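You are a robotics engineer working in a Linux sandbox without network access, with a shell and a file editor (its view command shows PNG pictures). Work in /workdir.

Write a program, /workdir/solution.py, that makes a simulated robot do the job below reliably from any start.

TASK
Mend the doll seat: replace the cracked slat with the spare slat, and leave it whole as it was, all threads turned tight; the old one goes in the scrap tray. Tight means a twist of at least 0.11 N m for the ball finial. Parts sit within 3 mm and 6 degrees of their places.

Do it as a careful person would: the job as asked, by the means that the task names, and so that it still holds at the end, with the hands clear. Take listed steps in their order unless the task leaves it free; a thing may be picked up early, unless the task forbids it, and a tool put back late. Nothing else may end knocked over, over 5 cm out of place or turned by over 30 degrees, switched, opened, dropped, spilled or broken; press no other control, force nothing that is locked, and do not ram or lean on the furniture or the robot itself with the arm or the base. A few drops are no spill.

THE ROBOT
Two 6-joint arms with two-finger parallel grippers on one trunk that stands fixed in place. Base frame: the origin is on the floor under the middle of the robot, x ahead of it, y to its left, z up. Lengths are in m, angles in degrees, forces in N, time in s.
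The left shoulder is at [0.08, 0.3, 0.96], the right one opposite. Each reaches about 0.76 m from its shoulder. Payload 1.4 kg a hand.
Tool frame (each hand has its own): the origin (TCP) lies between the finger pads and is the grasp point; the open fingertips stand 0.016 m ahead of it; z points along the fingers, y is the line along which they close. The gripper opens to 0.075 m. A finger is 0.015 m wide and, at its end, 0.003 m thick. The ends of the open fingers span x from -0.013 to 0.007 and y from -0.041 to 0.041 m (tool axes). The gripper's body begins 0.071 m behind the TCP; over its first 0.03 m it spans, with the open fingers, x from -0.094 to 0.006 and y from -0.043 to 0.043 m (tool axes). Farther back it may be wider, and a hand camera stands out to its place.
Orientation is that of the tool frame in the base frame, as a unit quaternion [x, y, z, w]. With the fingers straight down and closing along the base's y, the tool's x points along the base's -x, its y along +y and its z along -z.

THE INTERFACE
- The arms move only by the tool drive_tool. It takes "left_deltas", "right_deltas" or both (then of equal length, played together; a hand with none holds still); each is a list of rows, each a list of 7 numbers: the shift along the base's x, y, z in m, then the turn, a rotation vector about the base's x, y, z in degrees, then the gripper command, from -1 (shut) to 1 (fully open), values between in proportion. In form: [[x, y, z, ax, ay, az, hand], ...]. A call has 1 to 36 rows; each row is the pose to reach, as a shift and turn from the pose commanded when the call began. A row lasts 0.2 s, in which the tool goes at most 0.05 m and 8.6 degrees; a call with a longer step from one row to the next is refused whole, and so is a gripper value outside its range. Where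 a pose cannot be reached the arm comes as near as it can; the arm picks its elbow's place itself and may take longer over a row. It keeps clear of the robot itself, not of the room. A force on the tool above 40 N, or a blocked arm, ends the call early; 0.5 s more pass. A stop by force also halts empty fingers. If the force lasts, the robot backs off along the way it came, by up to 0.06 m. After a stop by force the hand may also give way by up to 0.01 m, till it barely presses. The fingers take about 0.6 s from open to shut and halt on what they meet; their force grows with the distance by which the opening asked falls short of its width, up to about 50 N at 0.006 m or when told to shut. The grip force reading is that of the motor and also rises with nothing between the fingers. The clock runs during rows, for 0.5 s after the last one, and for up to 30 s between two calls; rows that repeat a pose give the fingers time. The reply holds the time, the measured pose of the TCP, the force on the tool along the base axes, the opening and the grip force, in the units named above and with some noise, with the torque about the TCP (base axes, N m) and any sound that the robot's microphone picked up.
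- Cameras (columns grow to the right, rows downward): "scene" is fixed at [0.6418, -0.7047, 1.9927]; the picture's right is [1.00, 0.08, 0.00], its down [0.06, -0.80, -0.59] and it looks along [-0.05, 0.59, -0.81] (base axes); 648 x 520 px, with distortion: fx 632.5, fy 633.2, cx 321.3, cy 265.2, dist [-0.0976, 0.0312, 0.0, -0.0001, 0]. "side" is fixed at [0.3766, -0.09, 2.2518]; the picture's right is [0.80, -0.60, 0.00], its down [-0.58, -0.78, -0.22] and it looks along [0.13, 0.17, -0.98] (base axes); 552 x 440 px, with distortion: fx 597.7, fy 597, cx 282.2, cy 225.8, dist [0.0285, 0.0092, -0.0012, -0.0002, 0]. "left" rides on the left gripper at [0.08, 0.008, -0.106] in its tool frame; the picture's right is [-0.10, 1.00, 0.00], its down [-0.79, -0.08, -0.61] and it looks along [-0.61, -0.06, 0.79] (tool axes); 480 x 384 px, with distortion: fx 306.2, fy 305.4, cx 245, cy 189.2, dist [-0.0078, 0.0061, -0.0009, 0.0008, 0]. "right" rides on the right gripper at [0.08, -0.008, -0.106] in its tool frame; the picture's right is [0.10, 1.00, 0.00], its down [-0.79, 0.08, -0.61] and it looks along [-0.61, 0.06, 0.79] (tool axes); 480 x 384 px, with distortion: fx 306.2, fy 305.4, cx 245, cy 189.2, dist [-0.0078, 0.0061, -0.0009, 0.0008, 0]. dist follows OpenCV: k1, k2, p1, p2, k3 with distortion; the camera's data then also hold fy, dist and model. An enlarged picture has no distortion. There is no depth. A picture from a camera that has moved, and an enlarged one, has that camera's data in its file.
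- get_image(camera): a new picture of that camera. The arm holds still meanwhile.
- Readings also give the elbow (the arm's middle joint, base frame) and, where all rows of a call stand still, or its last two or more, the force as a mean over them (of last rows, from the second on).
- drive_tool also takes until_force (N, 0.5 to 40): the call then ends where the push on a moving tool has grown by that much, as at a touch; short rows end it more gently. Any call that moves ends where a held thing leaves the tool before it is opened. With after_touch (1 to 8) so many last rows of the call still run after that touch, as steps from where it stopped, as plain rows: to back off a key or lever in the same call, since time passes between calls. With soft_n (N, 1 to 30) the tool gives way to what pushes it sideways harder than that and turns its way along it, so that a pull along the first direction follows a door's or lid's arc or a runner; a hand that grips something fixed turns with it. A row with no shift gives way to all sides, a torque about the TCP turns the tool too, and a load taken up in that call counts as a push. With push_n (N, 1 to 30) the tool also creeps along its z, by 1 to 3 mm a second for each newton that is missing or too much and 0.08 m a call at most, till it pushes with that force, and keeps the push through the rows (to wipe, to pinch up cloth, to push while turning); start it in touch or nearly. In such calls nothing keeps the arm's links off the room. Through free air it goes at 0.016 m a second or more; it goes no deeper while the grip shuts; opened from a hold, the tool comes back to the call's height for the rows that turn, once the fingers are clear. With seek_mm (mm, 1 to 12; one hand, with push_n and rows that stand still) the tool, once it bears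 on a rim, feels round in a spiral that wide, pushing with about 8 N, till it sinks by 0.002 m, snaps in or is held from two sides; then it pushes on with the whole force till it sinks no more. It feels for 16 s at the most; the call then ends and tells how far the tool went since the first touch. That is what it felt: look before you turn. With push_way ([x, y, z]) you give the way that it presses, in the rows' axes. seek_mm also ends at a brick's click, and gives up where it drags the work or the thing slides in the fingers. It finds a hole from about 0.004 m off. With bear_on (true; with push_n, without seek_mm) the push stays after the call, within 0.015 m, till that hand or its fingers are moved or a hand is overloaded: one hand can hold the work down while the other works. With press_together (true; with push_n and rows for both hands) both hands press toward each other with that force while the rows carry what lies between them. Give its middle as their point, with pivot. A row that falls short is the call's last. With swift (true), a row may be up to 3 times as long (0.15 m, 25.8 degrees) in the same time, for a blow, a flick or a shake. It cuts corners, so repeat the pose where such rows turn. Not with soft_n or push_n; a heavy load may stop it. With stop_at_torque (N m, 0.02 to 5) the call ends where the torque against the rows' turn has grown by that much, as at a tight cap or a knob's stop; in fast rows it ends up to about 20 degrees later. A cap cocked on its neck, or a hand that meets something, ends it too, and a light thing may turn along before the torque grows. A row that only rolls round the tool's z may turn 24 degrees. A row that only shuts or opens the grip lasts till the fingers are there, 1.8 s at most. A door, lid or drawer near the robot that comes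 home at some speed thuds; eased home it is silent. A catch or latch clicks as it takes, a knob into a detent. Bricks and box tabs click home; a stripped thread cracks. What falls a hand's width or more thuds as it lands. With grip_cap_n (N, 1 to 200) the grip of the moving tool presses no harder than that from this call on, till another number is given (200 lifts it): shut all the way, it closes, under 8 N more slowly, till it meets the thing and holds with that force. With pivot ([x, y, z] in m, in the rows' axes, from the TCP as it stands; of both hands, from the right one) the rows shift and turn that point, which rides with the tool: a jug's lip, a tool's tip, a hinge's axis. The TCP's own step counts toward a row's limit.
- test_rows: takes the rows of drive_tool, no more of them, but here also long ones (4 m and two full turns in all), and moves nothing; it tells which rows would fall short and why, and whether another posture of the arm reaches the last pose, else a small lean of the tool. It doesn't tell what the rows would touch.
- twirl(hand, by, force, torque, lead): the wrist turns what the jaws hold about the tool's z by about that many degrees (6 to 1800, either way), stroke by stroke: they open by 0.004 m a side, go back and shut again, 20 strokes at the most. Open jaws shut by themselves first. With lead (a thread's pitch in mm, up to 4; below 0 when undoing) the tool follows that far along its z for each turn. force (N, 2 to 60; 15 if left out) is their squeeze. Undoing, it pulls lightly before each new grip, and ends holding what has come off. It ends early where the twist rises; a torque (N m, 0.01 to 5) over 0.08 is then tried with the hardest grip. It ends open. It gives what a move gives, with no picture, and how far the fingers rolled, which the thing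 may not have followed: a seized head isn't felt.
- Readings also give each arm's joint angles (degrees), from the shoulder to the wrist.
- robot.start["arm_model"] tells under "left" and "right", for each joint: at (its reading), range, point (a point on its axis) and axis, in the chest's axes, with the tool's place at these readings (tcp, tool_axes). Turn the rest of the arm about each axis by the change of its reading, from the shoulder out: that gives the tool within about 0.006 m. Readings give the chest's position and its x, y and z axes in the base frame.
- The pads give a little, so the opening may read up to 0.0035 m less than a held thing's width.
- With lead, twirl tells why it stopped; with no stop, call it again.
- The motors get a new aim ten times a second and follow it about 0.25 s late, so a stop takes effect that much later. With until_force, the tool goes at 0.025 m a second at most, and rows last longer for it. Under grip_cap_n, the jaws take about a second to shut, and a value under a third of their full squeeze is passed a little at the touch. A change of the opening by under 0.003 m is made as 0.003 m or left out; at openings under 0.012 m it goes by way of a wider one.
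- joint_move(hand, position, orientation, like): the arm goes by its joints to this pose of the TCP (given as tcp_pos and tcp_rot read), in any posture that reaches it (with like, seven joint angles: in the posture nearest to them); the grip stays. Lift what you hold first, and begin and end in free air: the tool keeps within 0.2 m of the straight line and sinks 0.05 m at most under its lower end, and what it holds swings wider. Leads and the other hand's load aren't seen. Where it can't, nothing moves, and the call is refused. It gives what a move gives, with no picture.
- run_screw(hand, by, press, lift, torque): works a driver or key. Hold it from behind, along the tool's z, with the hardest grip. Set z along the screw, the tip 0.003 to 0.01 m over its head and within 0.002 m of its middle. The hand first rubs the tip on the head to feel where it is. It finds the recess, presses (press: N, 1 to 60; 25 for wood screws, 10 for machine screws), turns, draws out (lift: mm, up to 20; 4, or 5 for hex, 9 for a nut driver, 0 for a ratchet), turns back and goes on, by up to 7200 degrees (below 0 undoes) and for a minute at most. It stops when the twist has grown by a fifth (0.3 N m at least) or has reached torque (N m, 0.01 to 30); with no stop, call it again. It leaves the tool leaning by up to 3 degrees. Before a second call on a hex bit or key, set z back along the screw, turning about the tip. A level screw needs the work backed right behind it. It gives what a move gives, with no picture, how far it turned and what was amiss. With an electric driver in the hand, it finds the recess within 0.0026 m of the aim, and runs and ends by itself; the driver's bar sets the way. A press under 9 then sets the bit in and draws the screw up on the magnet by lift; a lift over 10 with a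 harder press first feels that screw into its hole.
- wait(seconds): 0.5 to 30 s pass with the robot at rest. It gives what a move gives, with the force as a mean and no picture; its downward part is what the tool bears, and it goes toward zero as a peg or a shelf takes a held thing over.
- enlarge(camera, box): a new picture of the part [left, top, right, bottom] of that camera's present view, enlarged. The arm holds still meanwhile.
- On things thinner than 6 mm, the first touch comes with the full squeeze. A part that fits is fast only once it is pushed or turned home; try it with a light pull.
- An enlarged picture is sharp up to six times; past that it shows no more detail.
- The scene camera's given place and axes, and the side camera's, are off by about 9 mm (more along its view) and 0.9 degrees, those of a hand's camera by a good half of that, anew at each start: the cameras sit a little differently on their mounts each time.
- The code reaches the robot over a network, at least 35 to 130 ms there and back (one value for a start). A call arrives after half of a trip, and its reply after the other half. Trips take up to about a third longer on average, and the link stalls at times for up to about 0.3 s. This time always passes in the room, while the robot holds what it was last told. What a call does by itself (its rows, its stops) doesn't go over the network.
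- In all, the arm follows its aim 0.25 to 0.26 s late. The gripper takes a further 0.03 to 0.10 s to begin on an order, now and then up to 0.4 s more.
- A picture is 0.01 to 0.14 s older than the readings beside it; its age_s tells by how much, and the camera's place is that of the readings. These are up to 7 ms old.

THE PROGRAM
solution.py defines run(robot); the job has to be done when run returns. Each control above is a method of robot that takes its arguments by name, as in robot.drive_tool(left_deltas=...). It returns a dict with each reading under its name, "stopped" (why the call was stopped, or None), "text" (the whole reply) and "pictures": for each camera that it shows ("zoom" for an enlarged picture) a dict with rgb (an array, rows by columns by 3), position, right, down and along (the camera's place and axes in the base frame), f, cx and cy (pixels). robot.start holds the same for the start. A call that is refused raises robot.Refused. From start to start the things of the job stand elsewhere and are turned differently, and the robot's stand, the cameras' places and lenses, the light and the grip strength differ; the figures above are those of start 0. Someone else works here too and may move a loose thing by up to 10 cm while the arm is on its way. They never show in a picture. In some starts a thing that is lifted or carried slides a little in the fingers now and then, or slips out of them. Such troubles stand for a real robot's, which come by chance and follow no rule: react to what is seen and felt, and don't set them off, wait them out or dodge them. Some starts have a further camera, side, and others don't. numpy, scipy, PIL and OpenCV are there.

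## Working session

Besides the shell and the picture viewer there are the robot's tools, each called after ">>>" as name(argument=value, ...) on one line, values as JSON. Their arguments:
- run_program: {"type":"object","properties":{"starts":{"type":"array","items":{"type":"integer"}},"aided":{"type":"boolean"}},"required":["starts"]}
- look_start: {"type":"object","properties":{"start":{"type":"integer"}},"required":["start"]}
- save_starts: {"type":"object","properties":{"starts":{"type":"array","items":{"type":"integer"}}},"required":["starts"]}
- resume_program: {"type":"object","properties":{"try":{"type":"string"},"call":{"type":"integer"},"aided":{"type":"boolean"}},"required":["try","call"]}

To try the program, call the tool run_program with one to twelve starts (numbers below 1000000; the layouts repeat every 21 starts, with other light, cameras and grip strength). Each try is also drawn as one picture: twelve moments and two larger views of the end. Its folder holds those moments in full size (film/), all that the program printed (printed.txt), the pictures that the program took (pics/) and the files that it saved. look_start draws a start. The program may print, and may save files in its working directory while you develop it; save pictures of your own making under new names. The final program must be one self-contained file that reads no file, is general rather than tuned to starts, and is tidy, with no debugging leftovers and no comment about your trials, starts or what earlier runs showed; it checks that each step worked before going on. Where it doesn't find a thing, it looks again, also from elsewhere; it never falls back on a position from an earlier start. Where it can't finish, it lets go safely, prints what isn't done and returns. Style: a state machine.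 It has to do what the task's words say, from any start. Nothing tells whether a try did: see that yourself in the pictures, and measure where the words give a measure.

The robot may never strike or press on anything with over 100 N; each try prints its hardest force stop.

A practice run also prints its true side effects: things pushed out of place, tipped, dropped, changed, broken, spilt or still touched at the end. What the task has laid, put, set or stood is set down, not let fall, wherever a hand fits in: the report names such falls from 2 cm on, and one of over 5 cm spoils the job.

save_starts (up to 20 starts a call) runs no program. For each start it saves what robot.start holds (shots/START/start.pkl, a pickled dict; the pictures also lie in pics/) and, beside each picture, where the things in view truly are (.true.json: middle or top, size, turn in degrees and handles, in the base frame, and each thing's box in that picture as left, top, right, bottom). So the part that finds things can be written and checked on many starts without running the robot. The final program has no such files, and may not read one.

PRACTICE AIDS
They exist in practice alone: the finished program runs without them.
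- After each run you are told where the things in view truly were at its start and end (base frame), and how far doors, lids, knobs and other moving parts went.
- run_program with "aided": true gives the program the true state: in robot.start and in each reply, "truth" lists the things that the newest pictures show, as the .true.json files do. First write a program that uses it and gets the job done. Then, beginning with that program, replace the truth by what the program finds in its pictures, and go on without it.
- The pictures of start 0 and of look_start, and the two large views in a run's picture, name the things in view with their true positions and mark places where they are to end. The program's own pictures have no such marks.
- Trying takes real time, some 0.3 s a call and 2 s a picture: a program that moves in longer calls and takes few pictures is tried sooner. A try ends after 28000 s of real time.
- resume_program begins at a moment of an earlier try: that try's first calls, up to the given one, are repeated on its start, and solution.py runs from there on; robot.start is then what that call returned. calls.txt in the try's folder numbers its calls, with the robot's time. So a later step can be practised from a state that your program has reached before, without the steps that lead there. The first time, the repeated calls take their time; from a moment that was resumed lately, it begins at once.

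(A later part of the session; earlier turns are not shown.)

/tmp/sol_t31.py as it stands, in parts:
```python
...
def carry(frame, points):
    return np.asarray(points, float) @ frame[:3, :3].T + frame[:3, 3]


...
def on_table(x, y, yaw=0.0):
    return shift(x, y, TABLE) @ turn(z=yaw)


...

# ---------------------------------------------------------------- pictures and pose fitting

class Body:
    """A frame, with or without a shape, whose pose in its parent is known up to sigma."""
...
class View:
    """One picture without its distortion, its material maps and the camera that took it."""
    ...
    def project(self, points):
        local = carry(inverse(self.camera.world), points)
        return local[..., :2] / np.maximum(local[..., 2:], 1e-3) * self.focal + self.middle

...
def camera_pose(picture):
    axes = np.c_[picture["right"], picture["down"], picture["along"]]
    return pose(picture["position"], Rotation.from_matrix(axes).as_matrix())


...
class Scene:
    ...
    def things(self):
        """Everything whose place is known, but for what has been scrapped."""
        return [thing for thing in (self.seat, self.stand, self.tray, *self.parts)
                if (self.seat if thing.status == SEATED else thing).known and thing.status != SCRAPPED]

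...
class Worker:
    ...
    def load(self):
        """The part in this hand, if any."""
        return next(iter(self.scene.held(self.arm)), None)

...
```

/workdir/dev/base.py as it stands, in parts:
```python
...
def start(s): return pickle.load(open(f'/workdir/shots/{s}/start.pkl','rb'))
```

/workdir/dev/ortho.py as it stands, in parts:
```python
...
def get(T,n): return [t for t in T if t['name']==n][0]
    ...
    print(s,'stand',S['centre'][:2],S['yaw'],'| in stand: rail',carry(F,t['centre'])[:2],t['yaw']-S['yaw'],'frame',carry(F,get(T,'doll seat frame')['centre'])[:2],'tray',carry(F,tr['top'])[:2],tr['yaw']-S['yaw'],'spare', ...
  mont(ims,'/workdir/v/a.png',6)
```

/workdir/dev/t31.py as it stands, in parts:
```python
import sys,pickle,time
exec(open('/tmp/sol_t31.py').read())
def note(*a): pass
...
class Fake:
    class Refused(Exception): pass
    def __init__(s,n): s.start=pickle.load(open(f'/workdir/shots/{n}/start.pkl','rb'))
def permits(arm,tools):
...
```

>>> run_program(starts=[0,2,5,8,11,14,17,1,3,6,9,18], aided=true)

```text
start 0: the program ran to its end; ended at 2975 s after 2303 calls; force stops 0; side effects: none; picture: runs/038_start0/film.png
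truly, at the start (base frame, m): doll seat frame middle [0.509, 0.222, 0.815], turned 30.0 degrees; spare slat middle [0.203, 0.344, 0.746], turned -63.0 degrees; back slat middle [0.479, 0.273, 0.835], turned 30.0 degrees; back slat middle [0.479, 0.273, 0.869], turned 30.0 degrees; top rail middle [0.479, 0.273, 0.903], turned 30.0 degrees; ball finial middle [0.417, 0.237, 0.916], turned 30.0 degrees; ball finial middle [0.542, 0.309, 0.916], turned 30.0 degrees; cracked slat middle [0.479, 0.273, 0.801], turned 30.0 degrees; scrap top [0.683, -0.094, 0.724], turned -41.0 degrees; slat stand middle [0.23, 0.358, 0.73], turned -63.0 degrees; scrap tray middle [0.683, -0.094, 0.737], turned -41.0 degrees
truly, at the end (base frame, m): doll seat frame middle [0.564, 0.244, 0.815], turned 69.0 degrees; spare slat middle [0.51, 0.266, 0.801], turned 69.0 degrees; back slat middle [0.51, 0.266, 0.835], turned 69.0 degrees; back slat middle [0.51, 0.266, 0.869], turned 69.0 degrees; top rail middle [0.509, 0.265, 0.903], turned 70.0 degrees; ball finial middle [0.483, 0.198, 0.916], turned -118.0 degrees; ball finial middle [0.535, 0.333, 0.916], turned -82.0 degrees; cracked slat middle [0.69, -0.092, 0.728], turned 100.0 degrees; scrap top [0.683, -0.095, 0.724], turned -41.0 degrees; slat stand middle [0.231, 0.358, 0.73], turned -63.0 degrees
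remove: the seat is not to be seen
scrap: the cracked slat is not down in the tray
fit: the left finial does not go in
Done: the seat is mended.

start 2: the program ran to its end; ended at 2855 s after 2246 calls; force stops 0; side effects: none; picture: runs/038_start2/film.png
truly, at the start (base frame, m): doll seat frame middle [0.501, 0.189, 0.815], turned -7.0 degrees; spare slat middle [0.256, 0.422, 0.746], turned -53.0 degrees; back slat middle [0.508, 0.248, 0.835], turned -7.0 degrees; back slat middle [0.508, 0.248, 0.869], turned -7.0 degrees; top rail middle [0.508, 0.248, 0.903], turned -7.0 degrees; ball finial middle [0.437, 0.257, 0.916], turned -7.0 degrees; ball finial middle [0.579, 0.239, 0.916], turned -7.0 degrees; cracked slat middle [0.508, 0.248, 0.801], turned -7.0 degrees; scrap top [0.688, -0.031, 0.724], turned -38.0 degrees; slat stand middle [0.28, 0.44, 0.73], turned -53.0 degrees; scrap tray middle [0.688, -0.031, 0.737], turned -38.0 degrees
truly, at the end (base frame, m): doll seat frame middle [0.514, 0.207, 0.815], turned -18.0 degrees; spare slat middle [0.532, 0.263, 0.801], turned 162.0 degrees; back slat middle [0.532, 0.263, 0.835], turned -18.0 degrees; back slat middle [0.532, 0.263, 0.869], turned -18.0 degrees; top rail middle [0.532, 0.264, 0.903], turned -18.0 degrees; ball finial middle [0.464, 0.286, 0.916], turned -178.0 degrees; ball finial middle [0.601, 0.24, 0.916], turned 3.0 degrees; cracked slat middle [0.686, -0.014, 0.728], turned 95.0 degrees; scrap top [0.688, -0.031, 0.724], turned -38.0 degrees; slat stand middle [0.28, 0.441, 0.73], turned -53.0 degrees
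scrap: the cracked slat is not down in the tray
scrap: the cracked slat is not down in the tray
scrap: the cracked slat is not down in the tray
fit: the top slat sticks on its way down
fit: the left finial does not go in
Done: the seat is mended.

start 5: the program ran to its end; ended at 2343 s after 1704 calls; force stops 0; side effects: none; picture: runs/038_start5/film.png
truly, at the start (base frame, m): doll seat frame middle [0.385, 0.087, 0.815], turned -16.0 degrees; spare slat middle [0.209, 0.315, 0.746], turned -54.0 degrees; back slat middle [0.401, 0.144, 0.835], turned -16.0 degrees; back slat middle [0.401, 0.144, 0.869], turned -16.0 degrees; top rail middle [0.401, 0.144, 0.903], turned -16.0 degrees; ball finial middle [0.332, 0.164, 0.916], turned -16.0 degrees; ball finial middle [0.471, 0.124, 0.916], turned -16.0 degrees; cracked slat middle [0.401, 0.144, 0.801], turned -16.0 degrees; scrap top [0.601, -0.091, 0.724], turned -34.0 degrees; slat stand middle [0.233, 0.332, 0.73], turned -54.0 degrees; scrap tray middle [0.601, -0.091, 0.737], turned -34.0 degrees
truly, at the end (base frame, m): doll seat frame middle [0.395, 0.095, 0.815], turned -18.0 degrees; spare slat middle [0.414, 0.151, 0.801], turned 162.0 degrees; back slat middle [0.414, 0.152, 0.835], turned -18.0 degrees; back slat middle [0.413, 0.151, 0.869], turned -18.0 degrees; top rail middle [0.413, 0.151, 0.903], turned -18.0 degrees; ball finial middle [0.345, 0.173, 0.916], turned 144.0 degrees; ball finial middle [0.482, 0.129, 0.916], turned 74.0 degrees; cracked slat middle [0.61, -0.093, 0.741], turned -70.0 degrees; scrap top [0.601, -0.091, 0.724], turned -34.0 degrees; slat stand middle [0.234, 0.333, 0.73], turned -54.0 degrees; scrap tray middle [0.601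, -0.091, 0.737], turned -34.0 degrees
Done: the seat is mended.

start 8: the program ran to its end; ended at 1483 s after 964 calls; force stops 0; side effects: none; picture: runs/038_start8/film.png
truly, at the start (base frame, m): doll seat frame middle [0.371, 0.044, 0.815], turned -8.0 degrees; spare slat middle [0.217, 0.318, 0.746], turned -47.0 degrees; back slat middle [0.379, 0.103, 0.835], turned -8.0 degrees; back slat middle [0.379, 0.103, 0.869], turned -8.0 degrees; top rail middle [0.379, 0.103, 0.903], turned -8.0 degrees; ball finial middle [0.308, 0.113, 0.916], turned -8.0 degrees; ball finial middle [0.451, 0.092, 0.916], turned -8.0 degrees; cracked slat middle [0.379, 0.103, 0.801], turned -8.0 degrees; scrap top [0.601, -0.12, 0.724], turned -50.0 degrees; slat stand middle [0.239, 0.339, 0.73], turned -47.0 degrees; scrap tray middle [0.601, -0.12, 0.737], turned -50.0 degrees
truly, at the end (base frame, m): 
park: the left arm was stopped: stopped in row 6 (left hand): the held thing left the tool; the commanded pose is now the measured one
scrap: the cracked slat is not down in the tray
fetch: the top rail is out of reach
fetch: the top rail is out of reach
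fetch: the top rail is out of reach
fetch: the top rail is out of reach
Not done: the top rail is not in its place; the right finial is not in its place; the left finial is not in its place; the right finial is not tight; the left finial is not tight

start 11: the program ran to its end; ended at 1113 s after 655 calls; force stops 0; side effects: none; picture: runs/038_start11/film.png
truly, at the start (base frame, m): doll seat frame middle [0.436, 0.141, 0.815], turned -60.0 degrees; spare slat middle [0.209, 0.38, 0.746], turned -54.0 degrees; back slat middle [0.487, 0.171, 0.835], turned -60.0 degrees; back slat middle [0.487, 0.171, 0.869], turned -60.0 degrees; top rail middle [0.487, 0.171, 0.903], turned -60.0 degrees; ball finial middle [0.451, 0.233, 0.916], turned -60.0 degrees; ball finial middle [0.524, 0.109, 0.916], turned -60.0 degrees; cracked slat middle [0.487, 0.171, 0.801], turned -60.0 degrees; scrap top [0.664, -0.035, 0.724], turned -7.0 degrees; slat stand middle [0.233, 0.398, 0.73], turned -54.0 degrees; scrap tray middle [0.664, -0.035, 0.737], turned -7.0 degrees
truly, at the end (base frame, m): doll seat frame middle [0.539, 0.002, 0.815], turned 86.0 degrees; spare slat middle [0.209, 0.38, 0.746], turned -54.0 degrees; back slat middle [0.48, 0.006, 0.835], turned 86.0 degrees; back slat middle [0.48, 0.006, 0.869], turned 86.0 degrees; top rail middle [0.479, 0.006, 0.903], turned 86.0 degrees; ball finial middle [0.214, 0.271, 0.744], turned -168.0 degrees; ball finial middle [0.348, 0.351, 0.744], turned 83.0 degrees; cracked slat middle [0.48, 0.006, 0.801], turned 86.0 degrees; scrap top [0.71, -0.038, 0.724], turned -8.0 degrees; slat stand middle [0.233, 0.398, 0.73], turned -54.0 degrees
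remove: the seat is not to be seen
remove: the left arm was stopped: stopped in row 20 (left hand): the held thing left the tool; the commanded pose is now the measured one
remove: the seat is not to be seen
draw_near: the seat is out of reach
draw_near: the seat is out of reach
draw_near: the seat is out of reach
draw_near: the seat is out of reach
Not done: the cracked slat is not in the scrap tray; the right finial is not in its place; the left finial is not in its place; the spare slat is not in its place; the right finial is not tight; the left finial is not tight

start 14: the program ran to its end; ended at 2460 s after 1861 calls; force stops 0; side effects: none; picture: runs/038_start14/film.png
truly, at the start (base frame, m): doll seat frame middle [0.436, 0.119, 0.815], turned -87.0 degrees; spare slat middle [0.27, 0.366, 0.746], turned -61.0 degrees; back slat middle [0.495, 0.122, 0.835], turned -87.0 degrees; back slat middle [0.495, 0.122, 0.869], turned -87.0 degrees; top rail middle [0.495, 0.122, 0.903], turned -87.0 degrees; ball finial middle [0.492, 0.194, 0.916], turned -87.0 degrees; ball finial middle [0.498, 0.05, 0.916], turned -87.0 degrees; cracked slat middle [0.495, 0.122, 0.801], turned -87.0 degrees; scrap top [0.691, -0.104, 0.724], turned -23.0 degrees; slat stand middle [0.296, 0.381, 0.73], turned -61.0 degrees; scrap tray middle [0.691, -0.104, 0.737], turned -23.0 degrees
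truly, at the end (base frame, m): doll seat frame middle [0.401, 0.271, 0.82], turned -84.0 degrees; spare slat middle [0.459, 0.278, 0.806], turned 96.0 degrees; back slat middle [0.459, 0.275, 0.84], turned -84.0 degrees; back slat middle [0.459, 0.274, 0.874], turned -84.0 degrees; top rail middle [0.459, 0.272, 0.907], turned -84.0 degrees; ball finial middle [0.507, 0.479, 0.732], turned -106.0 degrees; ball finial middle [0.468, 0.2, 0.916], turned -68.0 degrees; cracked slat middle [0.701, -0.097, 0.728], turned 107.0 degrees; scrap top [0.69, -0.104, 0.724], turned -23.0 degrees; slat stand middle [0.298, 0.385, 0.73], turned -60.0 degrees
fit: the seat is not to be seen
fit: the seat is not to be seen
fit: the seat is not to be seen
fit: the seat is not to be seen
park: the slat stand is not to be seen
Not done: the right finial is not in its place; the right finial is not tight

start 17: the program ran to its end; ended at 2846 s after 2377 calls; force stops 0; side effects: none; picture: runs/038_start17/film.png
truly, at the start (base frame, m): doll seat frame middle [0.468, 0.306, 0.815], turned -86.0 degrees; spare slat middle [0.21, 0.453, 0.746], turned -46.0 degrees; back slat middle [0.527, 0.311, 0.835], turned -86.0 degrees; back slat middle [0.527, 0.311, 0.869], turned -86.0 degrees; top rail middle [0.527, 0.311, 0.903], turned -86.0 degrees; ball finial middle [0.521, 0.382, 0.916], turned -86.0 degrees; ball finial middle [0.532, 0.239, 0.916], turned -86.0 degrees; cracked slat middle [0.527, 0.311, 0.801], turned -86.0 degrees; scrap top [0.654, 0.015, 0.724], turned -67.0 degrees; slat stand middle [0.231, 0.474, 0.73], turned -46.0 degrees; scrap tray middle [0.654, 0.015, 0.737], turned -67.0 degrees
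truly, at the end (base frame, m): doll seat frame middle [0.443, 0.32, 0.815], turned -75.0 degrees; spare slat middle [0.5, 0.335, 0.801], turned 105.0 degrees; back slat middle [0.499, 0.336, 0.835], turned -75.0 degrees; back slat middle [0.499, 0.336, 0.869], turned -75.0 degrees; top rail middle [0.499, 0.335, 0.903], turned -75.0 degrees; ball finial middle [0.481, 0.405, 0.916], turned 121.0 degrees; ball finial middle [0.519, 0.266, 0.916], turned -156.0 degrees; cracked slat middle [0.663, 0.002, 0.728], turned 108.0 degrees; scrap top [0.652, 0.014, 0.724], turned -67.0 degrees; slat stand middle [0.234, 0.474, 0.73], turned -47.0 degrees
fit: the right finial does not go in
fit: the right finial does not go in
Done: the seat is mended.

start 1: the program ran to its end; ended at 992 s after 560 calls; force stops 4, the hardest at 42 N; side effects: none; picture: runs/038_start1/film.png
truly, at the start (base frame, m): doll seat frame middle [0.433, 0.063, 0.815], turned -55.0 degrees; spare slat middle [0.231, 0.272, 0.746], turned -38.0 degrees; back slat middle [0.481, 0.097, 0.835], turned -55.0 degrees; back slat middle [0.481, 0.097, 0.869], turned -55.0 degrees; top rail middle [0.481, 0.097, 0.903], turned -55.0 degrees; ball finial middle [0.44, 0.156, 0.916], turned -55.0 degrees; ball finial middle [0.523, 0.038, 0.916], turned -55.0 degrees; cracked slat middle [0.481, 0.097, 0.801], turned -55.0 degrees; scrap top [0.652, -0.16, 0.724], turned -47.0 degrees; slat stand middle [0.249, 0.296, 0.73], turned -38.0 degrees; scrap tray middle [0.652, -0.16, 0.737], turned -47.0 degrees
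truly, at the end (base frame, m): doll seat frame middle [0.435, 0.063, 0.815], turned -60.0 degrees; spare slat middle [0.231, 0.272, 0.746], turned -38.0 degrees; back slat middle [0.486, 0.093, 0.835], turned -60.0 degrees; back slat middle [0.486, 0.093, 0.869], turned -60.0 degrees; top rail middle [0.486, 0.094, 0.903], turned -60.0 degrees; ball finial middle [0.506, 0.467, 0.735], turned 102.0 degrees; ball finial middle [0.427, 0.273, 0.735], turned 61.0 degrees; cracked slat middle [0.486, 0.093, 0.801], turned -60.0 degrees; scrap top [0.652, -0.16, 0.724], turned -47.0 degrees; slat stand middle [0.249, 0.296, 0.73], turned -38.0 degrees; scrap tray middle [0.652, -0.16, 0.737], turned -47.0 degrees
park: the left finial is not to be seen
search: the left arm was stopped: stopped in row 15 (left hand): the force on the tool passed its limit at 40 N (the readings are from after the stop); the commanded pose is now the measured one
recover: the left arm was stopped: stopped in row 6 (left hand): the arm was blocked; the commanded pose is now the measured one
search: the left arm was stopped: stopped in row 15 (left hand): the force on the tool passed its limit at 40 N (the readings are from after the stop); the commanded pose is now the measured one
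recover: the left arm was stopped: stopped in row 4 (left hand): the arm was blocked; the commanded pose is now the measured one
recover: the left arm was stopped: stopped in row 6 (left hand): the arm was blocked; the commanded pose is now the measured one
recover: the left arm was stopped: stopped in row 5 (left hand): the arm was blocked; the commanded pose is now the measured one
search: the left arm was stopped: stopped in row 15 (left hand): the force on the tool passed its limit at 40 N (the readings are from after the stop); the commanded pose is now the measured one
recover: the left arm was stopped: stopped in row 8 (left hand): the arm was blocked; the commanded pose is now the measured one
recover: the left arm was stopped: stopped in row 5 (left hand): the arm was blocked; the commanded pose is now the measured one
search: the left arm was stopped: stopped in row 15 (left hand): the force on the tool passed its limit at 42 N (the readings are from after the stop); the commanded pose is now the measured one
Not done: the cracked slat is not in the scrap tray; the right finial is not in its place; the left finial is not in its place; the spare slat is not in its place; the right finial is not tight; the left finial is not tight

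start 3: the program ran to its end; ended at 942 s after 515 calls; force stops 2, the hardest at 40 N; side effects: none; picture: runs/038_start3/film.png
truly, at the start (base frame, m): doll seat frame middle [0.446, 0.089, 0.815], turned -19.0 degrees; spare slat middle [0.291, 0.289, 0.746], turned -40.0 degrees; back slat middle [0.465, 0.145, 0.835], turned -19.0 degrees; back slat middle [0.465, 0.145, 0.869], turned -19.0 degrees; top rail middle [0.465, 0.145, 0.903], turned -19.0 degrees; ball finial middle [0.396, 0.168, 0.916], turned -19.0 degrees; ball finial middle [0.533, 0.122, 0.916], turned -19.0 degrees; cracked slat middle [0.465, 0.145, 0.801], turned -19.0 degrees; scrap top [0.737, -0.176, 0.724], turned -66.0 degrees; slat stand middle [0.311, 0.312, 0.73], turned -40.0 degrees; scrap tray middle [0.737, -0.176, 0.737], turned -66.0 degrees
truly, at the end (base frame, m): doll seat frame middle [0.537, 0.018, 0.815], turned 49.0 degrees; spare slat middle [0.291, 0.289, 0.746], turned -40.0 degrees; back slat middle [0.492, 0.056, 0.835], turned 49.0 degrees; back slat middle [0.492, 0.056, 0.869], turned 49.0 degrees; top rail middle [0.492, 0.056, 0.903], turned 49.0 degrees; ball finial middle [0.444, 0.323, 0.744], turned 92.0 degrees; ball finial middle [0.54, 0.111, 0.922], turned 97.0 degrees; cracked slat middle [0.492, 0.057, 0.801], turned 49.0 degrees; scrap top [0.737, -0.176, 0.724], turned -66.0 degrees; slat stand middle [0.311, 0.312, 0.73], turned -40.0 degrees
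remove: the seat is not to be seen
joint_move was refused: it found no way there; nothing moved
search: the left arm was stopped: stopped in row 14 (left hand): the force on the tool passed its limit at 40 N (the readings are from after the stop); the commanded pose is now the measured one
joint_move was refused: it found no way there; nothing moved
recover: the left arm was stopped: stopped in row 6 (left hand): the arm was blocked; the commanded pose is now the measured one
joint_move was refused: it found no way there; nothing moved
search: the left arm was stopped: stopped in row 14 (left hand): the force on the tool passed its limit at 40 N (the readings are from after the stop); the commanded pose is now the measured one
recover: the left arm was stopped: stopped in row 4 (left hand): the arm was blocked; the commanded pose is now the measured one
recover: the left arm was stopped: stopped in row 5 (left hand): the arm was blocked; the commanded pose is now the measured one
joint_move was refused: it found no way there; nothing moved
search: the left arm was stopped: stopped in row 14 (left hand): the arm was blocked (forearm on something outside); the commanded pose is now the measured one
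recover: the left arm was stopped: stopped in row 6 (left hand): the arm was blocked (forearm on something outside); the commanded pose is now the measured one
joint_move was refused: it found no way there; nothing moved
search: the left arm was stopped: stopped in row 14 (left hand): the arm was blocked (forearm on something outside); the commanded pose is now the measured one
joint_move was refused: it found no way there; nothing moved
joint_move was refused: it found no way there; nothing moved
recover: the left arm was stopped: row 1 (row 1: joint 4 at its end (1 is at the shoulder); short by 0.008 m and 3.0 degrees)
recover: the left arm was stopped: stopped in row 5 (left hand): the arm was blocked (forearm on something outside); the commanded pose is now the measured one
Not done: the cracked slat is not in the scrap tray; the right finial is not in its place; the left finial is not in its place; the spare slat is not in its place; the right finial is not tight; the left finial is not tight

start 6: the program ran to its end; ended at 1689 s after 1192 calls; force stops 0; side effects: none; picture: runs/038_start6/film.png
truly, at the start (base frame, m): doll seat frame middle [0.484, 0.177, 0.815], turned 4.0 degrees; spare slat middle [0.235, 0.44, 0.746], turned -61.0 degrees; back slat middle [0.48, 0.236, 0.835], turned 4.0 degrees; back slat middle [0.48, 0.236, 0.869], turned 4.0 degrees; top rail middle [0.48, 0.236, 0.903], turned 4.0 degrees; ball finial middle [0.408, 0.231, 0.916], turned 4.0 degrees; ball finial middle [0.552, 0.241, 0.916], turned 4.0 degrees; cracked slat middle [0.48, 0.236, 0.801], turned 4.0 degrees; scrap top [0.676, -0.037, 0.724], turned -77.0 degrees; slat stand middle [0.262, 0.455, 0.73], turned -61.0 degrees; scrap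 tray middle [0.676, -0.037, 0.737], turned -77.0 degrees
truly, at the end (base frame, m): doll seat frame middle [0.501, 0.204, 0.815], turned -1.0 degrees; spare slat middle [0.502, 0.263, 0.801], turned 179.0 degrees; back slat middle [0.502, 0.263, 0.835], turned -2.0 degrees; back slat middle [0.502, 0.263, 0.874], turned -1.0 degrees; top rail middle [0.43, 0.543, 0.737], turned 38.0 degrees; ball finial middle [0.393, 0.419, 0.744], turned 89.0 degrees; ball finial middle [0.346, 0.391, 0.744], turned -3.0 degrees; cracked slat middle [0.682, -0.035, 0.728], turned 110.0 degrees; scrap top [0.676, -0.037, 0.724], turned -77.0 degrees; slat stand middle [0.262, 0.455, 0.73], turned -60.0 degrees
park: the left arm was stopped: stopped in row 7 (left hand): the held thing left the tool; the commanded pose is now the measured one
fit: the spare slat sticks on its way down
park: there is no room for the top rail
park: there is no room for the top rail
park: there is no room for the top rail
park: there is no room for the top rail
Not done: the top rail is not in its place; the right finial is not in its place; the left finial is not in its place; the right finial is not tight; the left finial is not tight; the seat is not back where it stood

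start 9: the program ran to its end; ended at 779 s after 395 calls; force stops 2, the hardest at 40 N; side effects: none; picture: runs/038_start9/film.png
truly, at the start (base frame, m): doll seat frame middle [0.404, 0.051, 0.815], turned -10.0 degrees; spare slat middle [0.196, 0.278, 0.746], turned -32.0 degrees; back slat middle [0.414, 0.109, 0.835], turned -10.0 degrees; back slat middle [0.414, 0.109, 0.869], turned -10.0 degrees; top rail middle [0.414, 0.109, 0.903], turned -10.0 degrees; ball finial middle [0.343, 0.121, 0.916], turned -10.0 degrees; ball finial middle [0.485, 0.096, 0.916], turned -10.0 degrees; cracked slat middle [0.414, 0.109, 0.801], turned -10.0 degrees; scrap top [0.622, -0.154, 0.724], turned -61.0 degrees; slat stand middle [0.212, 0.304, 0.73], turned -32.0 degrees; scrap tray middle [0.622, -0.154, 0.737], turned -61.0 degrees
truly, at the end (base frame, m): doll seat frame middle [0.494, -0.003, 0.815], turned 57.0 degrees; spare slat middle [0.196, 0.278, 0.746], turned -32.0 degrees; back slat middle [0.445, 0.029, 0.835], turned 57.0 degrees; back slat middle [0.445, 0.029, 0.869], turned 57.0 degrees; top rail middle [0.444, 0.029, 0.903], turned 57.0 degrees; ball finial middle [0.344, 0.331, 0.744], turned 104.0 degrees; ball finial middle [0.484, 0.089, 0.922], turned 53.0 degrees; cracked slat middle [0.445, 0.029, 0.801], turned 57.0 degrees; scrap top [0.623, -0.155, 0.724], turned -61.0 degrees; glue bottle middle [0.28, 0.803, 1.106], turned -45.0 degrees; slat stand middle [0.212, 0.304, 0.73], turned -32.0 degrees; scrap tray middle [0.623, -0.155, 0.737], turned -61.0 degrees
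remove: the seat is not to be seen
joint_move was refused: it found no way there; nothing moved
search: the left arm was stopped: stopped in row 9 (left hand): the arm was blocked (forearm on something outside); the commanded pose is now the measured one
joint_move was refused: it found no way there; nothing moved
search: the left arm was stopped: stopped in row 15 (left hand): the force on the tool passed its limit at 40 N (the readings are from after the stop); the commanded pose is now the measured one
recover: the left arm was stopped: stopped in row 5 (left hand): the arm was blocked; the commanded pose is now the measured one
joint_move was refused: it found no way there; nothing moved
search: the left arm was stopped: stopped in row 15 (left hand): the force on the tool passed its limit at 40 N (the readings are from after the stop); the commanded pose is now the measured one
recover: the left arm was stopped: stopped in row 5 (left hand): the arm was blocked; the commanded pose is now the measured one
recover: the left arm was stopped: stopped in row 5 (left hand): the arm was blocked; the commanded pose is now the measured one
recover: the left arm was stopped: stopped in row 8 (left hand): the arm was blocked; the commanded pose is now the measured one
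recover: the left arm was stopped: stopped in row 5 (left hand): the arm was blocked; the commanded pose is now the measured one
Not done: the cracked slat is not in the scrap tray; the right finial is not in its place; the left finial is not in its place; the spare slat is not in its place; the right finial is not tight; the left finial is not tight

start 18: the program ran to its end; ended at 983 s after 581 calls; force stops 0; side effects: none; picture: runs/038_start18/film.png
truly, at the start (base frame, m): doll seat frame middle [0.388, 0.084, 0.815], turned 18.0 degrees; spare slat middle [0.2, 0.285, 0.746], turned -48.0 degrees; back slat middle [0.37, 0.14, 0.835], turned 18.0 degrees; back slat middle [0.37, 0.14, 0.869], turned 18.0 degrees; top rail middle [0.37, 0.14, 0.903], turned 18.0 degrees; ball finial middle [0.301, 0.118, 0.916], turned 18.0 degrees; ball finial middle [0.438, 0.162, 0.916], turned 18.0 degrees; cracked slat middle [0.37, 0.14, 0.801], turned 18.0 degrees; scrap top [0.585, -0.113, 0.724], turned -55.0 degrees; slat stand middle [0.222, 0.305, 0.73], turned -48.0 degrees; scrap tray middle [0.585, -0.113, 0.737], turned -55.0 degrees
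truly, at the end (base frame, m): 
scrap: the cracked slat is not down in the tray
fetch: the spare slat is out of reach
fetch: the spare slat is out of reach
fetch: the spare slat is out of reach
fetch: the spare slat is out of reach
Not done: the middle slat is not in its place; the top slat is not in its place; the top rail is not in its place; the right finial is not in its place; the left finial is not in its place; the spare slat is not in its place; the right finial is not tight; the left finial is not tight
```

```bash
cd /workdir/runs; for s in 0 11 3 9; do echo "=== $s"; n=$(grep -n TROUBLE 038_start$s/log.txt | head -1 | cut -d: -f1); sed -n "$((n-9)),$((n))p" 038_start$s/log.txt | cut -c1-230; done
```

```text
=== 0
669 seen 6.25 [-1.62 -1.15  8.  ]
      truth ('doll se', 521, 234, 815, 32.0, 0) ('ball fi', 272, 489, 744, -106.0, 0) ('ball fi', 551, 322, 922, 117.0, 2)
      look#348 [-0.7 -1.3  1.1  1.7  2.3  1.5] seat [483. 276.] 34 seat:52/66 tray:44/47 cracke:45/53 middle:59/60 topsla:30/30 toprai:49/52 leftfi:26/29
677 align [-2.56 -2.12  1.54 -0.24  0.41  0.03]
      look#355 [-0.6 -1.3  1.2  1.7  2.4  1.5] seat [484. 276.] 34 seat:47/57 tray:39/43 cracke:45/49 middle:57/58 topsla:32/32 toprai:56/57 leftfi:29/33
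684 align [-0.29 -0.09  0.18  0.42  0.02  0.29]
684 height 186.4 6.25 30 130
      truth ('doll se', 521, 234, 815, 32.0, 0) ('ball fi', 272, 489, 744, -106.0, 0) ('ball fi', 551, 323, 922, 92.0, 0)
      look#358 [-0.6 -1.3  1.2  1.7  2.4  1.5] seat [481. 275.] 35 seat:0/20 toprai:6/91 leftfi:26/27
TROUBLE 691.0 remove Missing('the seat is not to be seen') ['remove', 'unscrew', 'comes_off', 'look', 'look']
=== 11
668 seen 6.28 [ 0.17 -1.36  7.08]
      truth ('doll se', 432, 135, 815, -61.0, 0) ('ball fi', 214, 271, 744, -168.0, 0) ('ball fi', 518, 99, 923, 16.0, 1)
      look#365 [ 3.3 -1.3  0.7 -1.7 -0.8  5.4] seat [490. 166.] -65 seat:29/32 tray:99/99 toprai:40/40 leftfi:32/32
675 align [-3.52 -3.69 -3.17  0.63 -0.66 -1.71]
      look#367 [ 3.3 -1.1  0.7 -1.5 -0.6  5.3] seat [490. 165.] -65 seat:34/36 tray:92/92 toprai:42/42 leftfi:37/37
676 align [-1.45  0.92  2.03 -0.33  0.42  0.57]
676 height 186.86 6.28 36 110
      truth ('doll se', 432, 135, 815, -61.0, 0) ('ball fi', 214, 271, 744, -168.0, 0) ('ball fi', 518, 100, 922, -15.0, 0)
      look#370 [ 3.3 -1.1  0.7 -1.5 -0.6  5.3] seat [488. 162.] -67 seat:3/21 tray:42/45 middle:0/42 topsla:0/42 toprai:8/64 leftfi:29/29
TROUBLE 682.9 remove Missing('the seat is not to be seen') ['remove', 'unscrew', 'comes_off', 'look', 'look']
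=== 3
689 seen 6.25 [-1.16 -0.95  7.7 ]
      truth ('doll se', 453, 98, 815, -27.0, 0) ('ball fi', 444, 323, 744, 92.0, 0) ('ball fi', 544, 118, 922, 54.0, 1)
      look#346 [-2.6  0.9 -0.3 -2.3 -0.1 -0.6] seat [471. 149.] -25 seat:22/23 tray:57/70 middle:1/1 topsla:5/5 toprai:78/81 leftfi:33/33
696 align [-2.12 -4.59 -2.46  1.1  -0.12  0.35]
      look#348 [-2.7  1.  -0.3 -2.2  0.  -0.6] seat [471. 149.] -25 seat:23/23 tray:54/61 middle:1/1 topsla:6/6 toprai:82/86 leftfi:39/40
698 align [-1.   -0.37  0.66 -0.17  0.04  0.01]
698 height 187.0 6.25 36 90
      truth ('doll se', 453, 98, 815, -27.0, 0) ('ball fi', 444, 323, 744, 92.0, 0) ('ball fi', 544, 118, 922, 19.0, 0)
      look#351 [-2.7  1.  -0.3 -2.2  0.  -0.6] seat [470. 149.] -27 seat:1/21 tray:33/41 middle:0/1 topsla:0/3 toprai:12/85 leftfi:30/30
TROUBLE 703.8 remove Missing('the seat is not to be seen') ['remove', 'unscrew', 'comes_off', 'look', 'look']
=== 9
      look#261 [-1.4  0.4 -0.6  0.1 -0.4 -0.2] seat [417. 116.] -8 seat:23/27 middle:9/9 topsla:12/12 toprai:190/195 leftfi:82/109
      look#263 [-1.4  0.3 -0.7  0.  -0.5 -0.1] seat [417. 116.] -8 seat:27/29 middle:9/9 topsla:12/12 toprai:191/194 leftfi:84/104
585 seen 6.08 [-0.43 -1.69  6.83]
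      truth ('doll se', 407, 55, 815, -10.0, 0) ('ball fi', 344, 331, 744, 104.0, 0) ('ball fi', 488, 100, 922, 4.0, 1)
      look#266 [-1.4  0.3 -0.8 -0.  -0.1 -0.3] seat [416. 116.] -8 seat:18/18 tray:101/111 cracke:35/35 middle:72/72 topsla:37/37 toprai:58/58 leftfi:35/37
593 align [-0.85 -0.94 -1.02 -0.04  0.33  0.12]
593 height 186.79 6.08 30 140
      truth ('doll se', 407, 55, 815, -10.0, 0) ('ball fi', 344, 331, 744, 104.0, 0) ('ball fi', 489, 101, 922, -15.0, 0)
      look#269 [-1.4  0.3 -0.8 -0.  -0.1 -0.3] seat [416. 113.] -9 seat:1/21 middle:0/8 topsla:0/11 toprai:1/74 leftfi:20/21
TROUBLE 600.7 remove Missing('the seat is not to be seen') ['remove', 'unscrew', 'comes_off', 'look', 'look']
```

```bash
cd /workdir/runs; for s in 0 1 2 3 5 6 8 9 11 14 17 18; do echo "=== $s"; grep -A1 -E "^[0-9]+ (seen|lift) " 038_start$s/log.txt | grep -v "^--" | paste - - | sed -E "s/ +truth//; s/\('doll se', //; s/'ball fi', //g; s/\([0-9]+, [0-9]+, (744|916), [-0-9.]+, [0-9]+\)//" | cut -c1-130; done
```

```text
=== 0
281 seen 5.67 [-1.06 -0.43  7.  ]	 509, 222, 815, 33.0, 0) (416, 232, 921, -110.0, 0) 
305 seen 6.14 [-1.14 -0.93  7.44]	 509, 222, 815, 33.0, 0) (416, 232, 922, 59.0, 0) 
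328 seen 6.61 [-1.06 -0.86  7.26]	 509, 222, 815, 33.0, 0) (416, 232, 922, -133.0, 1) 
332 lift 14.7	 509, 222, 815, 33.0, 0) (417, 232, 930, -132.0, 1) 
648 seen 5.89 [-1.98 -1.22  7.62]	 522, 233, 815, 31.0, 0)  (552, 320, 922, -12.0, 0)
669 seen 6.25 [-1.62 -1.15  8.  ]	 521, 234, 815, 32.0, 0)  (551, 322, 922, 117.0, 2)
844 seen 7.03 [ 4.68 -0.49  5.5 ]	 573, 230, 815, 73.0, 0)  (538, 316, 922, -76.0, 1)
847 lift 18.6	 573, 230, 815, 73.0, 0)  (540, 315, 935, -76.0, 1)
=== 1
293 seen 5.67 [ 0.29 -0.88  6.54]	 435, 66, 815, -54.0, 0) (441, 159, 922, 167.0, 0) 
325 seen 6.14 [ 0.49 -0.8   6.79]	 434, 67, 815, -54.0, 0) (440, 159, 922, -24.0, 1) 
351 seen 6.61 [ 0.4  -0.8   7.17]	 435, 67, 815, -55.0, 0) (441, 159, 922, 147.0, 2) 
355 lift 15.9	 435, 67, 815, -55.0, 0) (442, 159, 931, 147.0, 2) 
660 seen 5.78 [-0.22 -0.78  6.53]	 435, 64, 815, -60.0, 0) (506, 467, 735, 102.0, 0) (522, 31, 922, -163.0, 0)
680 seen 6.03 [-0.11 -0.82  6.93]	 435, 64, 815, -60.0, 0) (506, 467, 735, 102.0, 0) (522, 31, 922, -74.0, 0)
693 seen 6.28 [-0.5  -1.2   7.19]	 435, 64, 815, -60.0, 0) (506, 467, 735, 102.0, 0) (522, 31, 922, 15.0, 1)
718 seen 6.53 [-0.39 -1.06  7.2 ]	 435, 63, 815, -60.0, 0) (506, 467, 735, 102.0, 0) (521, 30, 922, 94.0, 2)
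722 lift 19.4	 435, 63, 815, -60.0, 0) (506, 467, 735, 102.0, 0) (522, 30, 935, 94.0, 2)
=== 2
291 seen 5.67 [-0.23 -1.04  7.26]	 499, 191, 815, -4.0, 0) (432, 255, 921, -151.0, 0) 
315 seen 6.14 [ 0.03 -1.24  7.76]	 499, 191, 815, -4.0, 0) (432, 255, 922, 19.0, 0) 
336 seen 6.61 [-0.21 -1.19  7.78]	 499, 191, 815, -4.0, 0) (432, 255, 922, -172.0, 1) 
340 lift 14.2	 499, 191, 815, -4.0, 0) (434, 255, 929, -172.0, 1) 
683 seen 5.83 [-1.96 -1.93  7.6 ]	 506, 200, 815, -13.0, 0)  (589, 242, 922, -84.0, 0)
702 seen 6.08 [-1.93 -2.13  8.44]	 506, 201, 815, -12.0, 0)  (589, 243, 922, 7.0, 1)
705 lift 15.3	 506, 201, 815, -12.0, 0)  (588, 243, 929, 7.0, 1)
=== 3
292 seen 5.67 [-0.25 -0.93  7.14]	 445, 91, 815, -17.0, 0) (393, 169, 921, -156.0, 0) 
318 seen 6.14 [ 0.09 -0.94  7.15]	 445, 92, 815, -17.0, 0) (394, 169, 922, 13.0, 0) 
352 seen 6.61 [ 0.11 -0.82  7.57]	 445, 92, 815, -17.0, 0) (394, 169, 922, -178.0, 2) 
356 lift 15.4	 445, 92, 815, -17.0, 0) (394, 168, 930, -178.0, 2) 
645 seen 5.72 [-1.34 -1.51  7.72]	 451, 96, 815, -26.0, 0)  (541, 118, 922, -135.0, 0)
668 seen 6.0 [-1.31 -1.55  7.99]	 453, 98, 815, -28.0, 0)  (544, 117, 922, -35.0, 0)
689 seen 6.25 [-1.16 -0.95  7.7 ]	 453, 98, 815, -27.0, 0)  (544, 118, 922, 54.0, 1)
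=== 5
283 seen 5.67 [-0.28 -0.9   7.07]	 386, 88, 815, -15.0, 0) (332, 164, 922, -155.0, 0) 
307 seen 6.14 [ 0.07 -0.78  7.43]	 385, 88, 815, -15.0, 0) (332, 164, 922, 13.0, 0) 
330 seen 6.61 [ 0.11 -0.86  7.54]	 385, 88, 815, -15.0, 0) (332, 164, 922, -178.0, 0) 
334 lift 15.3	 385, 88, 815, -15.0, 0) (333, 163, 930, -178.0, 0) 
598 seen 5.89 [-0.7  -2.15  8.5 ]	 386, 88, 815, -16.0, 0)  (472, 124, 922, -67.0, 0)
601 lift 8.9	 387, 88, 816, -16.0, 1)  (473, 124, 923, -68.0, 1)
621 seen 6.33 [-0.52 -1.06  7.64]	 388, 89, 815, -16.0, 0)  (473, 126, 922, 92.0, 1)
624 lift 13.1	 388, 89, 815, -16.0, 0)  (472, 126, 927, 92.0, 1)
=== 6
287 seen 5.67 [-0.67 -1.38  7.42]	 482, 178, 815, 7.0, 0) (403, 228, 921, -137.0, 0) 
311 seen 6.14 [-0.32 -1.33  7.5 ]	 481, 178, 815, 7.0, 0) (403, 228, 922, 31.0, 0) 
336 seen 6.61 [-0.33 -1.09  7.36]	 481, 178, 815, 7.0, 0) (403, 227, 922, -159.0, 1) 
340 lift 13.3	 481, 178, 815, 7.0, 0) (403, 228, 928, -159.0, 1) 
672 seen 5.94 [-1.04 -1.94  7.2 ]	 486, 188, 815, 2.0, 0)  (556, 249, 922, -37.0, 0)
696 seen 6.31 [-0.67 -1.89  7.18]	 486, 188, 815, 2.0, 0)  (556, 248, 922, 92.0, 0)
700 lift 15.0	 486, 188, 815, 2.0, 0)  (554, 249, 930, 92.0, 1)
=== 8
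301 seen 5.67 [-1.14 -0.69  6.26]	 371, 44, 815, -8.0, 0) (308, 113, 921, -147.0, 0) 
325 seen 6.14 [-0.94 -0.87  7.19]	 371, 44, 815, -8.0, 0) (308, 113, 922, 21.0, 0) 
349 seen 6.61 [-0.93 -1.    7.18]	 371, 44, 815, -8.0, 0) (308, 113, 922, -170.0, 1) 
353 lift 15.8	 371, 44, 815, -8.0, 0) (309, 112, 930, -170.0, 1) 
601 seen 5.89 [-1.82 -2.09  9.16]	 371, 44, 815, -8.0, 0)  (450, 93, 922, -67.0, 0)
605 lift 9.2	 371, 44, 815, -8.0, 0)  (450, 93, 922, -67.0, 0)
634 seen 6.31 [-1.07 -1.8   8.3 ]	 373, 45, 815, -8.0, 0)  (452, 94, 922, 83.0, 1)
638 lift 14.5	 373, 45, 815, -8.0, 0)  (452, 94, 928, 83.0, 1)
=== 9
279 seen 5.67 [-1.19 -0.8   6.3 ]	 404, 51, 815, -9.0, 0) (342, 120, 921, -156.0, 0) 
303 seen 6.14 [-0.74 -0.68  6.43]	 404, 51, 815, -9.0, 0) (342, 120, 922, 12.0, 0) 
322 seen 6.61 [-0.8  -0.55  6.64]	 404, 51, 815, -9.0, 0) (342, 120, 922, 179.0, 1) 
326 lift 14.1	 404, 51, 815, -9.0, 0) (342, 120, 929, 179.0, 1) 
564 seen 5.69 [-0.85 -1.68  6.71]	 407, 55, 815, -10.0, 0)  (488, 101, 921, -134.0, 0)
585 seen 6.08 [-0.43 -1.69  6.83]	 407, 55, 815, -10.0, 0)  (488, 100, 922, 4.0, 1)
=== 11
305 seen 5.67 [ 1.39 -1.62  8.99]	 435, 143, 815, -59.0, 0) (448, 235, 921, 166.0, 0) 
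308 lift 6.8	 434, 145, 817, -58.0, 1) (447, 235, 925, 166.0, 1) 
332 seen 6.14 [ 1.53 -1.27  9.22]	 433, 149, 815, -59.0, 0) (447, 241, 922, -26.0, 1) 
335 lift 17.6	 433, 149, 815, -59.0, 0) (449, 241, 932, -25.0, 1) 
627 seen 5.67 [-0.03 -1.25  6.22]	 432, 135, 815, -61.0, 0)  (518, 100, 921, 159.0, 0)
641 seen 5.97 [ 0.04 -0.29  5.8 ]	 431, 135, 815, -62.0, 0)  (517, 100, 922, -93.0, 0)
668 seen 6.28 [ 0.17 -1.36  7.08]	 432, 135, 815, -61.0, 0)  (518, 99, 923, 16.0, 1)
880 seen 6.92 [-5.16  0.03  8.77]	 540, 1, 815, 86.0, 0)  (486, 77, 922, 133.0, 0)
886 lift 15.4	 539, 2, 815, 86.0, 0)  (484, 77, 928, 134.0, 0)
=== 14
336 seen 5.67 [ 2.18 -1.01  8.71]	 432, 123, 815, -86.0, 0) (486, 199, 921, 141.0, 0) 
340 lift 8.8	 433, 126, 818, -84.0, 3) (484, 198, 929, 143.0, 3) 
360 seen 6.14 [ 2.18 -0.92  8.81]	 433, 130, 815, -84.0, 0) (484, 208, 922, -49.0, 0) 
363 lift 20.3	 433, 130, 815, -84.0, 0) (487, 206, 933, -49.0, 1) 
663 seen 5.72 [-0.08 -0.28  6.67]	 418, 96, 815, -78.0, 0)  (491, 38, 921, 153.0, 0)
676 seen 6.0 [ 0.03 -1.54  8.24]	 417, 95, 815, -78.0, 0)  (490, 38, 922, -107.0, 0)
694 seen 6.28 [ 0.29 -1.33  8.48]	 417, 95, 815, -78.0, 0)  (490, 37, 922, -7.0, 2)
698 lift 15.4	 417, 95, 815, -78.0, 0)  (489, 37, 930, -7.0, 2)
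=== 17
323 seen 5.67 [ 1.33 -0.14  7.32]	 448, 313, 815, -74.0, 0) (484, 399, 921, 153.0, 0) 
345 seen 6.14 [1.56 0.15 7.47]	 447, 313, 815, -73.0, 0) (484, 399, 922, -37.0, 1) 
368 seen 6.61 [1.56 0.   7.45]	 447, 313, 815, -73.0, 0) (484, 399, 922, 132.0, 1) 
371 lift 15.4	 447, 313, 815, -73.0, 0) (483, 399, 930, 132.0, 1) 
639 seen 6.03 [ 2.42 -1.69  9.04]	 439, 301, 815, -70.0, 0)  (519, 253, 922, -75.0, 0)
642 lift 8.2	 440, 299, 815, -70.0, 0)  (520, 253, 923, -74.0, 0)
668 seen 6.5 [ 2.01 -1.18  8.56]	 441, 299, 815, -70.0, 0)  (521, 251, 922, 95.0, 1)
671 lift 20.1	 441, 299, 815, -70.0, 0)  (523, 251, 934, 95.0, 1)
=== 18
283 seen 5.67 [-1.02 -0.2   6.66]	 388, 84, 815, 19.0, 0) (301, 117, 921, -133.0, 0) 
308 seen 6.14 [-0.67 -0.44  6.71]	 388, 84, 815, 19.0, 0) (301, 116, 922, 36.0, 0) 
327 seen 6.61 [-0.95 -0.43  6.98]	 388, 84, 815, 19.0, 0) (301, 116, 922, -157.0, 1) 
331 lift 14.6	 388, 84, 815, 19.0, 0) (303, 115, 929, -157.0, 1) 
572 seen 5.67 [-0.55 -0.59  6.82]	 387, 86, 815, 20.0, 0)  (435, 166, 921, -116.0, 0)
590 seen 6.14 [-0.71 -0.97  7.41]	 387, 87, 815, 21.0, 0)  (434, 167, 922, 54.0, 1)
614 seen 6.61 [-0.9  -0.71  8.28]	 387, 87, 815, 21.0, 0)  (433, 166, 922, -137.0, 4)
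617 lift 15.9	 387, 87, 815, 21.0, 0)  (434, 166, 930, -136.0, 4)
```

View /workdir/runs/038_start3/film.png

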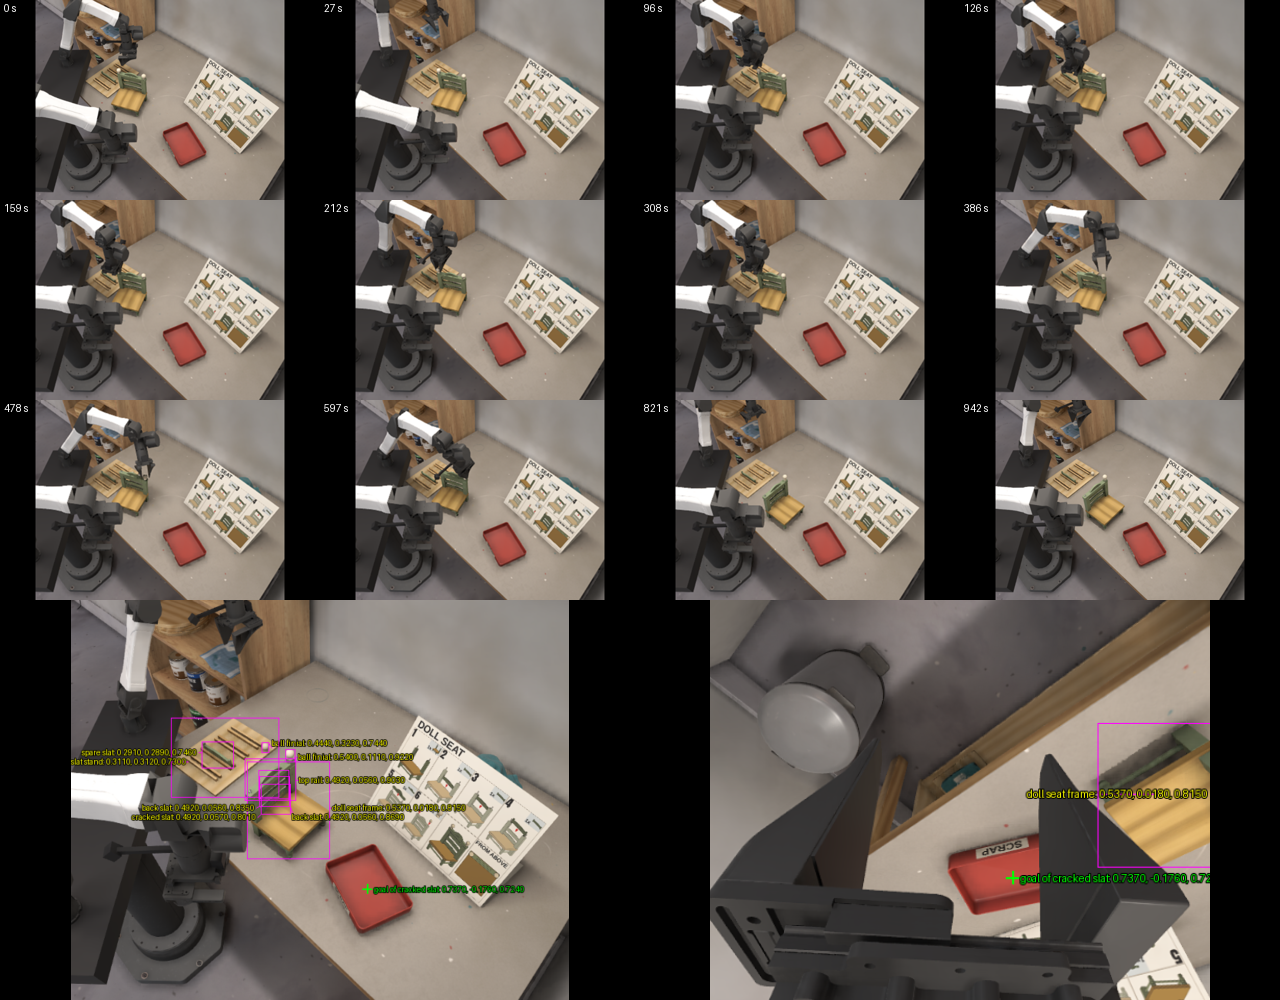

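```bash
cd /workdir/runs; ls 038_start3 | grep -v -E "^(f0|cp_)"; ls 038_start3/film; sed -n '352,395p' 038_start3/calls.txt | cut -c1-200
```

```text
calls.txt
film
film.png
log.txt
pics
printed.txt
shots_34.pkl
solution.py
00_0s.png
01_27s.png
02_96s.png
03_126s.png
04_159s.png
05_212s.png
06_308s.png
07_386s.png
08_478s.png
09_597s.png
10_821s.png
11_942s.png
352 706.3 s drive_tool
353 708.6 s drive_tool
354 713.2 s drive_tool
355 714.1 s joint_move
356 715.1 s drive_tool
357 717.5 s drive_tool
358 719.2 s drive_tool
359 720.0 s joint_move
360 721.4 s drive_tool
361 722.3 s joint_move
362 722.4 s get_image
363 726.7 s drive_tool
364 727.5 s joint_move
365 727.6 s get_image
366 730.3 s drive_tool
367 731.1 s joint_move
368 731.3 s get_image
369 734.1 s drive_tool
370 735.0 s joint_move
371 735.1 s get_image
372 739.4 s drive_tool
373 740.2 s joint_move
374 740.4 s get_image
375 744.0 s drive_tool
376 744.9 s joint_move
377 745.0 s get_image
378 748.5 s drive_tool
379 749.5 s drive_tool
380 751.4 s drive_tool
381 752.2 s joint_move
382 753.5 s drive_tool
383 755.8 s drive_tool
384 758.5 s drive_tool
385 759.3 s joint_move
386 760.4 s drive_tool
387 762.8 s drive_tool
388 764.5 s drive_tool
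389 765.3 s joint_move
390 766.8 s drive_tool
391 767.7 s joint_move
392 767.8 s get_image
393 772.1 s drive_tool
394 772.9 s joint_move
395 773.0 s get_image
```

```bash
cd /workdir/dev; cat > t38.py <<'E'
import sys,pickle
exec(open('/tmp/sol_t31.py').read())
from ortho import things,get
ims=[]
for n in range(21):
    S=pickle.load(open(f'/workdir/shots/{n}/start.pkl','rb'));p=S['pictures']['scene'];T=things(n);t=get(T,'slat stand')
    F=on_table(*t['centre'][:2],t['yaw']);v=View(p,Body(camera_pose(p)));im=v.rgb.astype(np.uint8)[...,::-1].copy()
    for y in (0.14,0.3,0.4,0.5):
        P=v.project(carry(F,[(x,y,0) for x in (-.11,.11,.3)]));cv2.polylines(im,[P.astype(np.int32)],False,(255,0,255),1)
    cv2.putText(im,f"{n} {t['yaw']:.0f}",(10,30),0,.9,(0,0,255),2)
    ims.append(cv2.resize(im[:400,:500],(250,200),interpolation=cv2.INTER_AREA))
ims+=[ims[0]*0]*3
cv2.imwrite('/workdir/v/a.png',np.vstack([np.hstack(ims[i:i+6]) for i in range(0,24,6)]))
E
python3 t38.py
```

```text
(no output)
```

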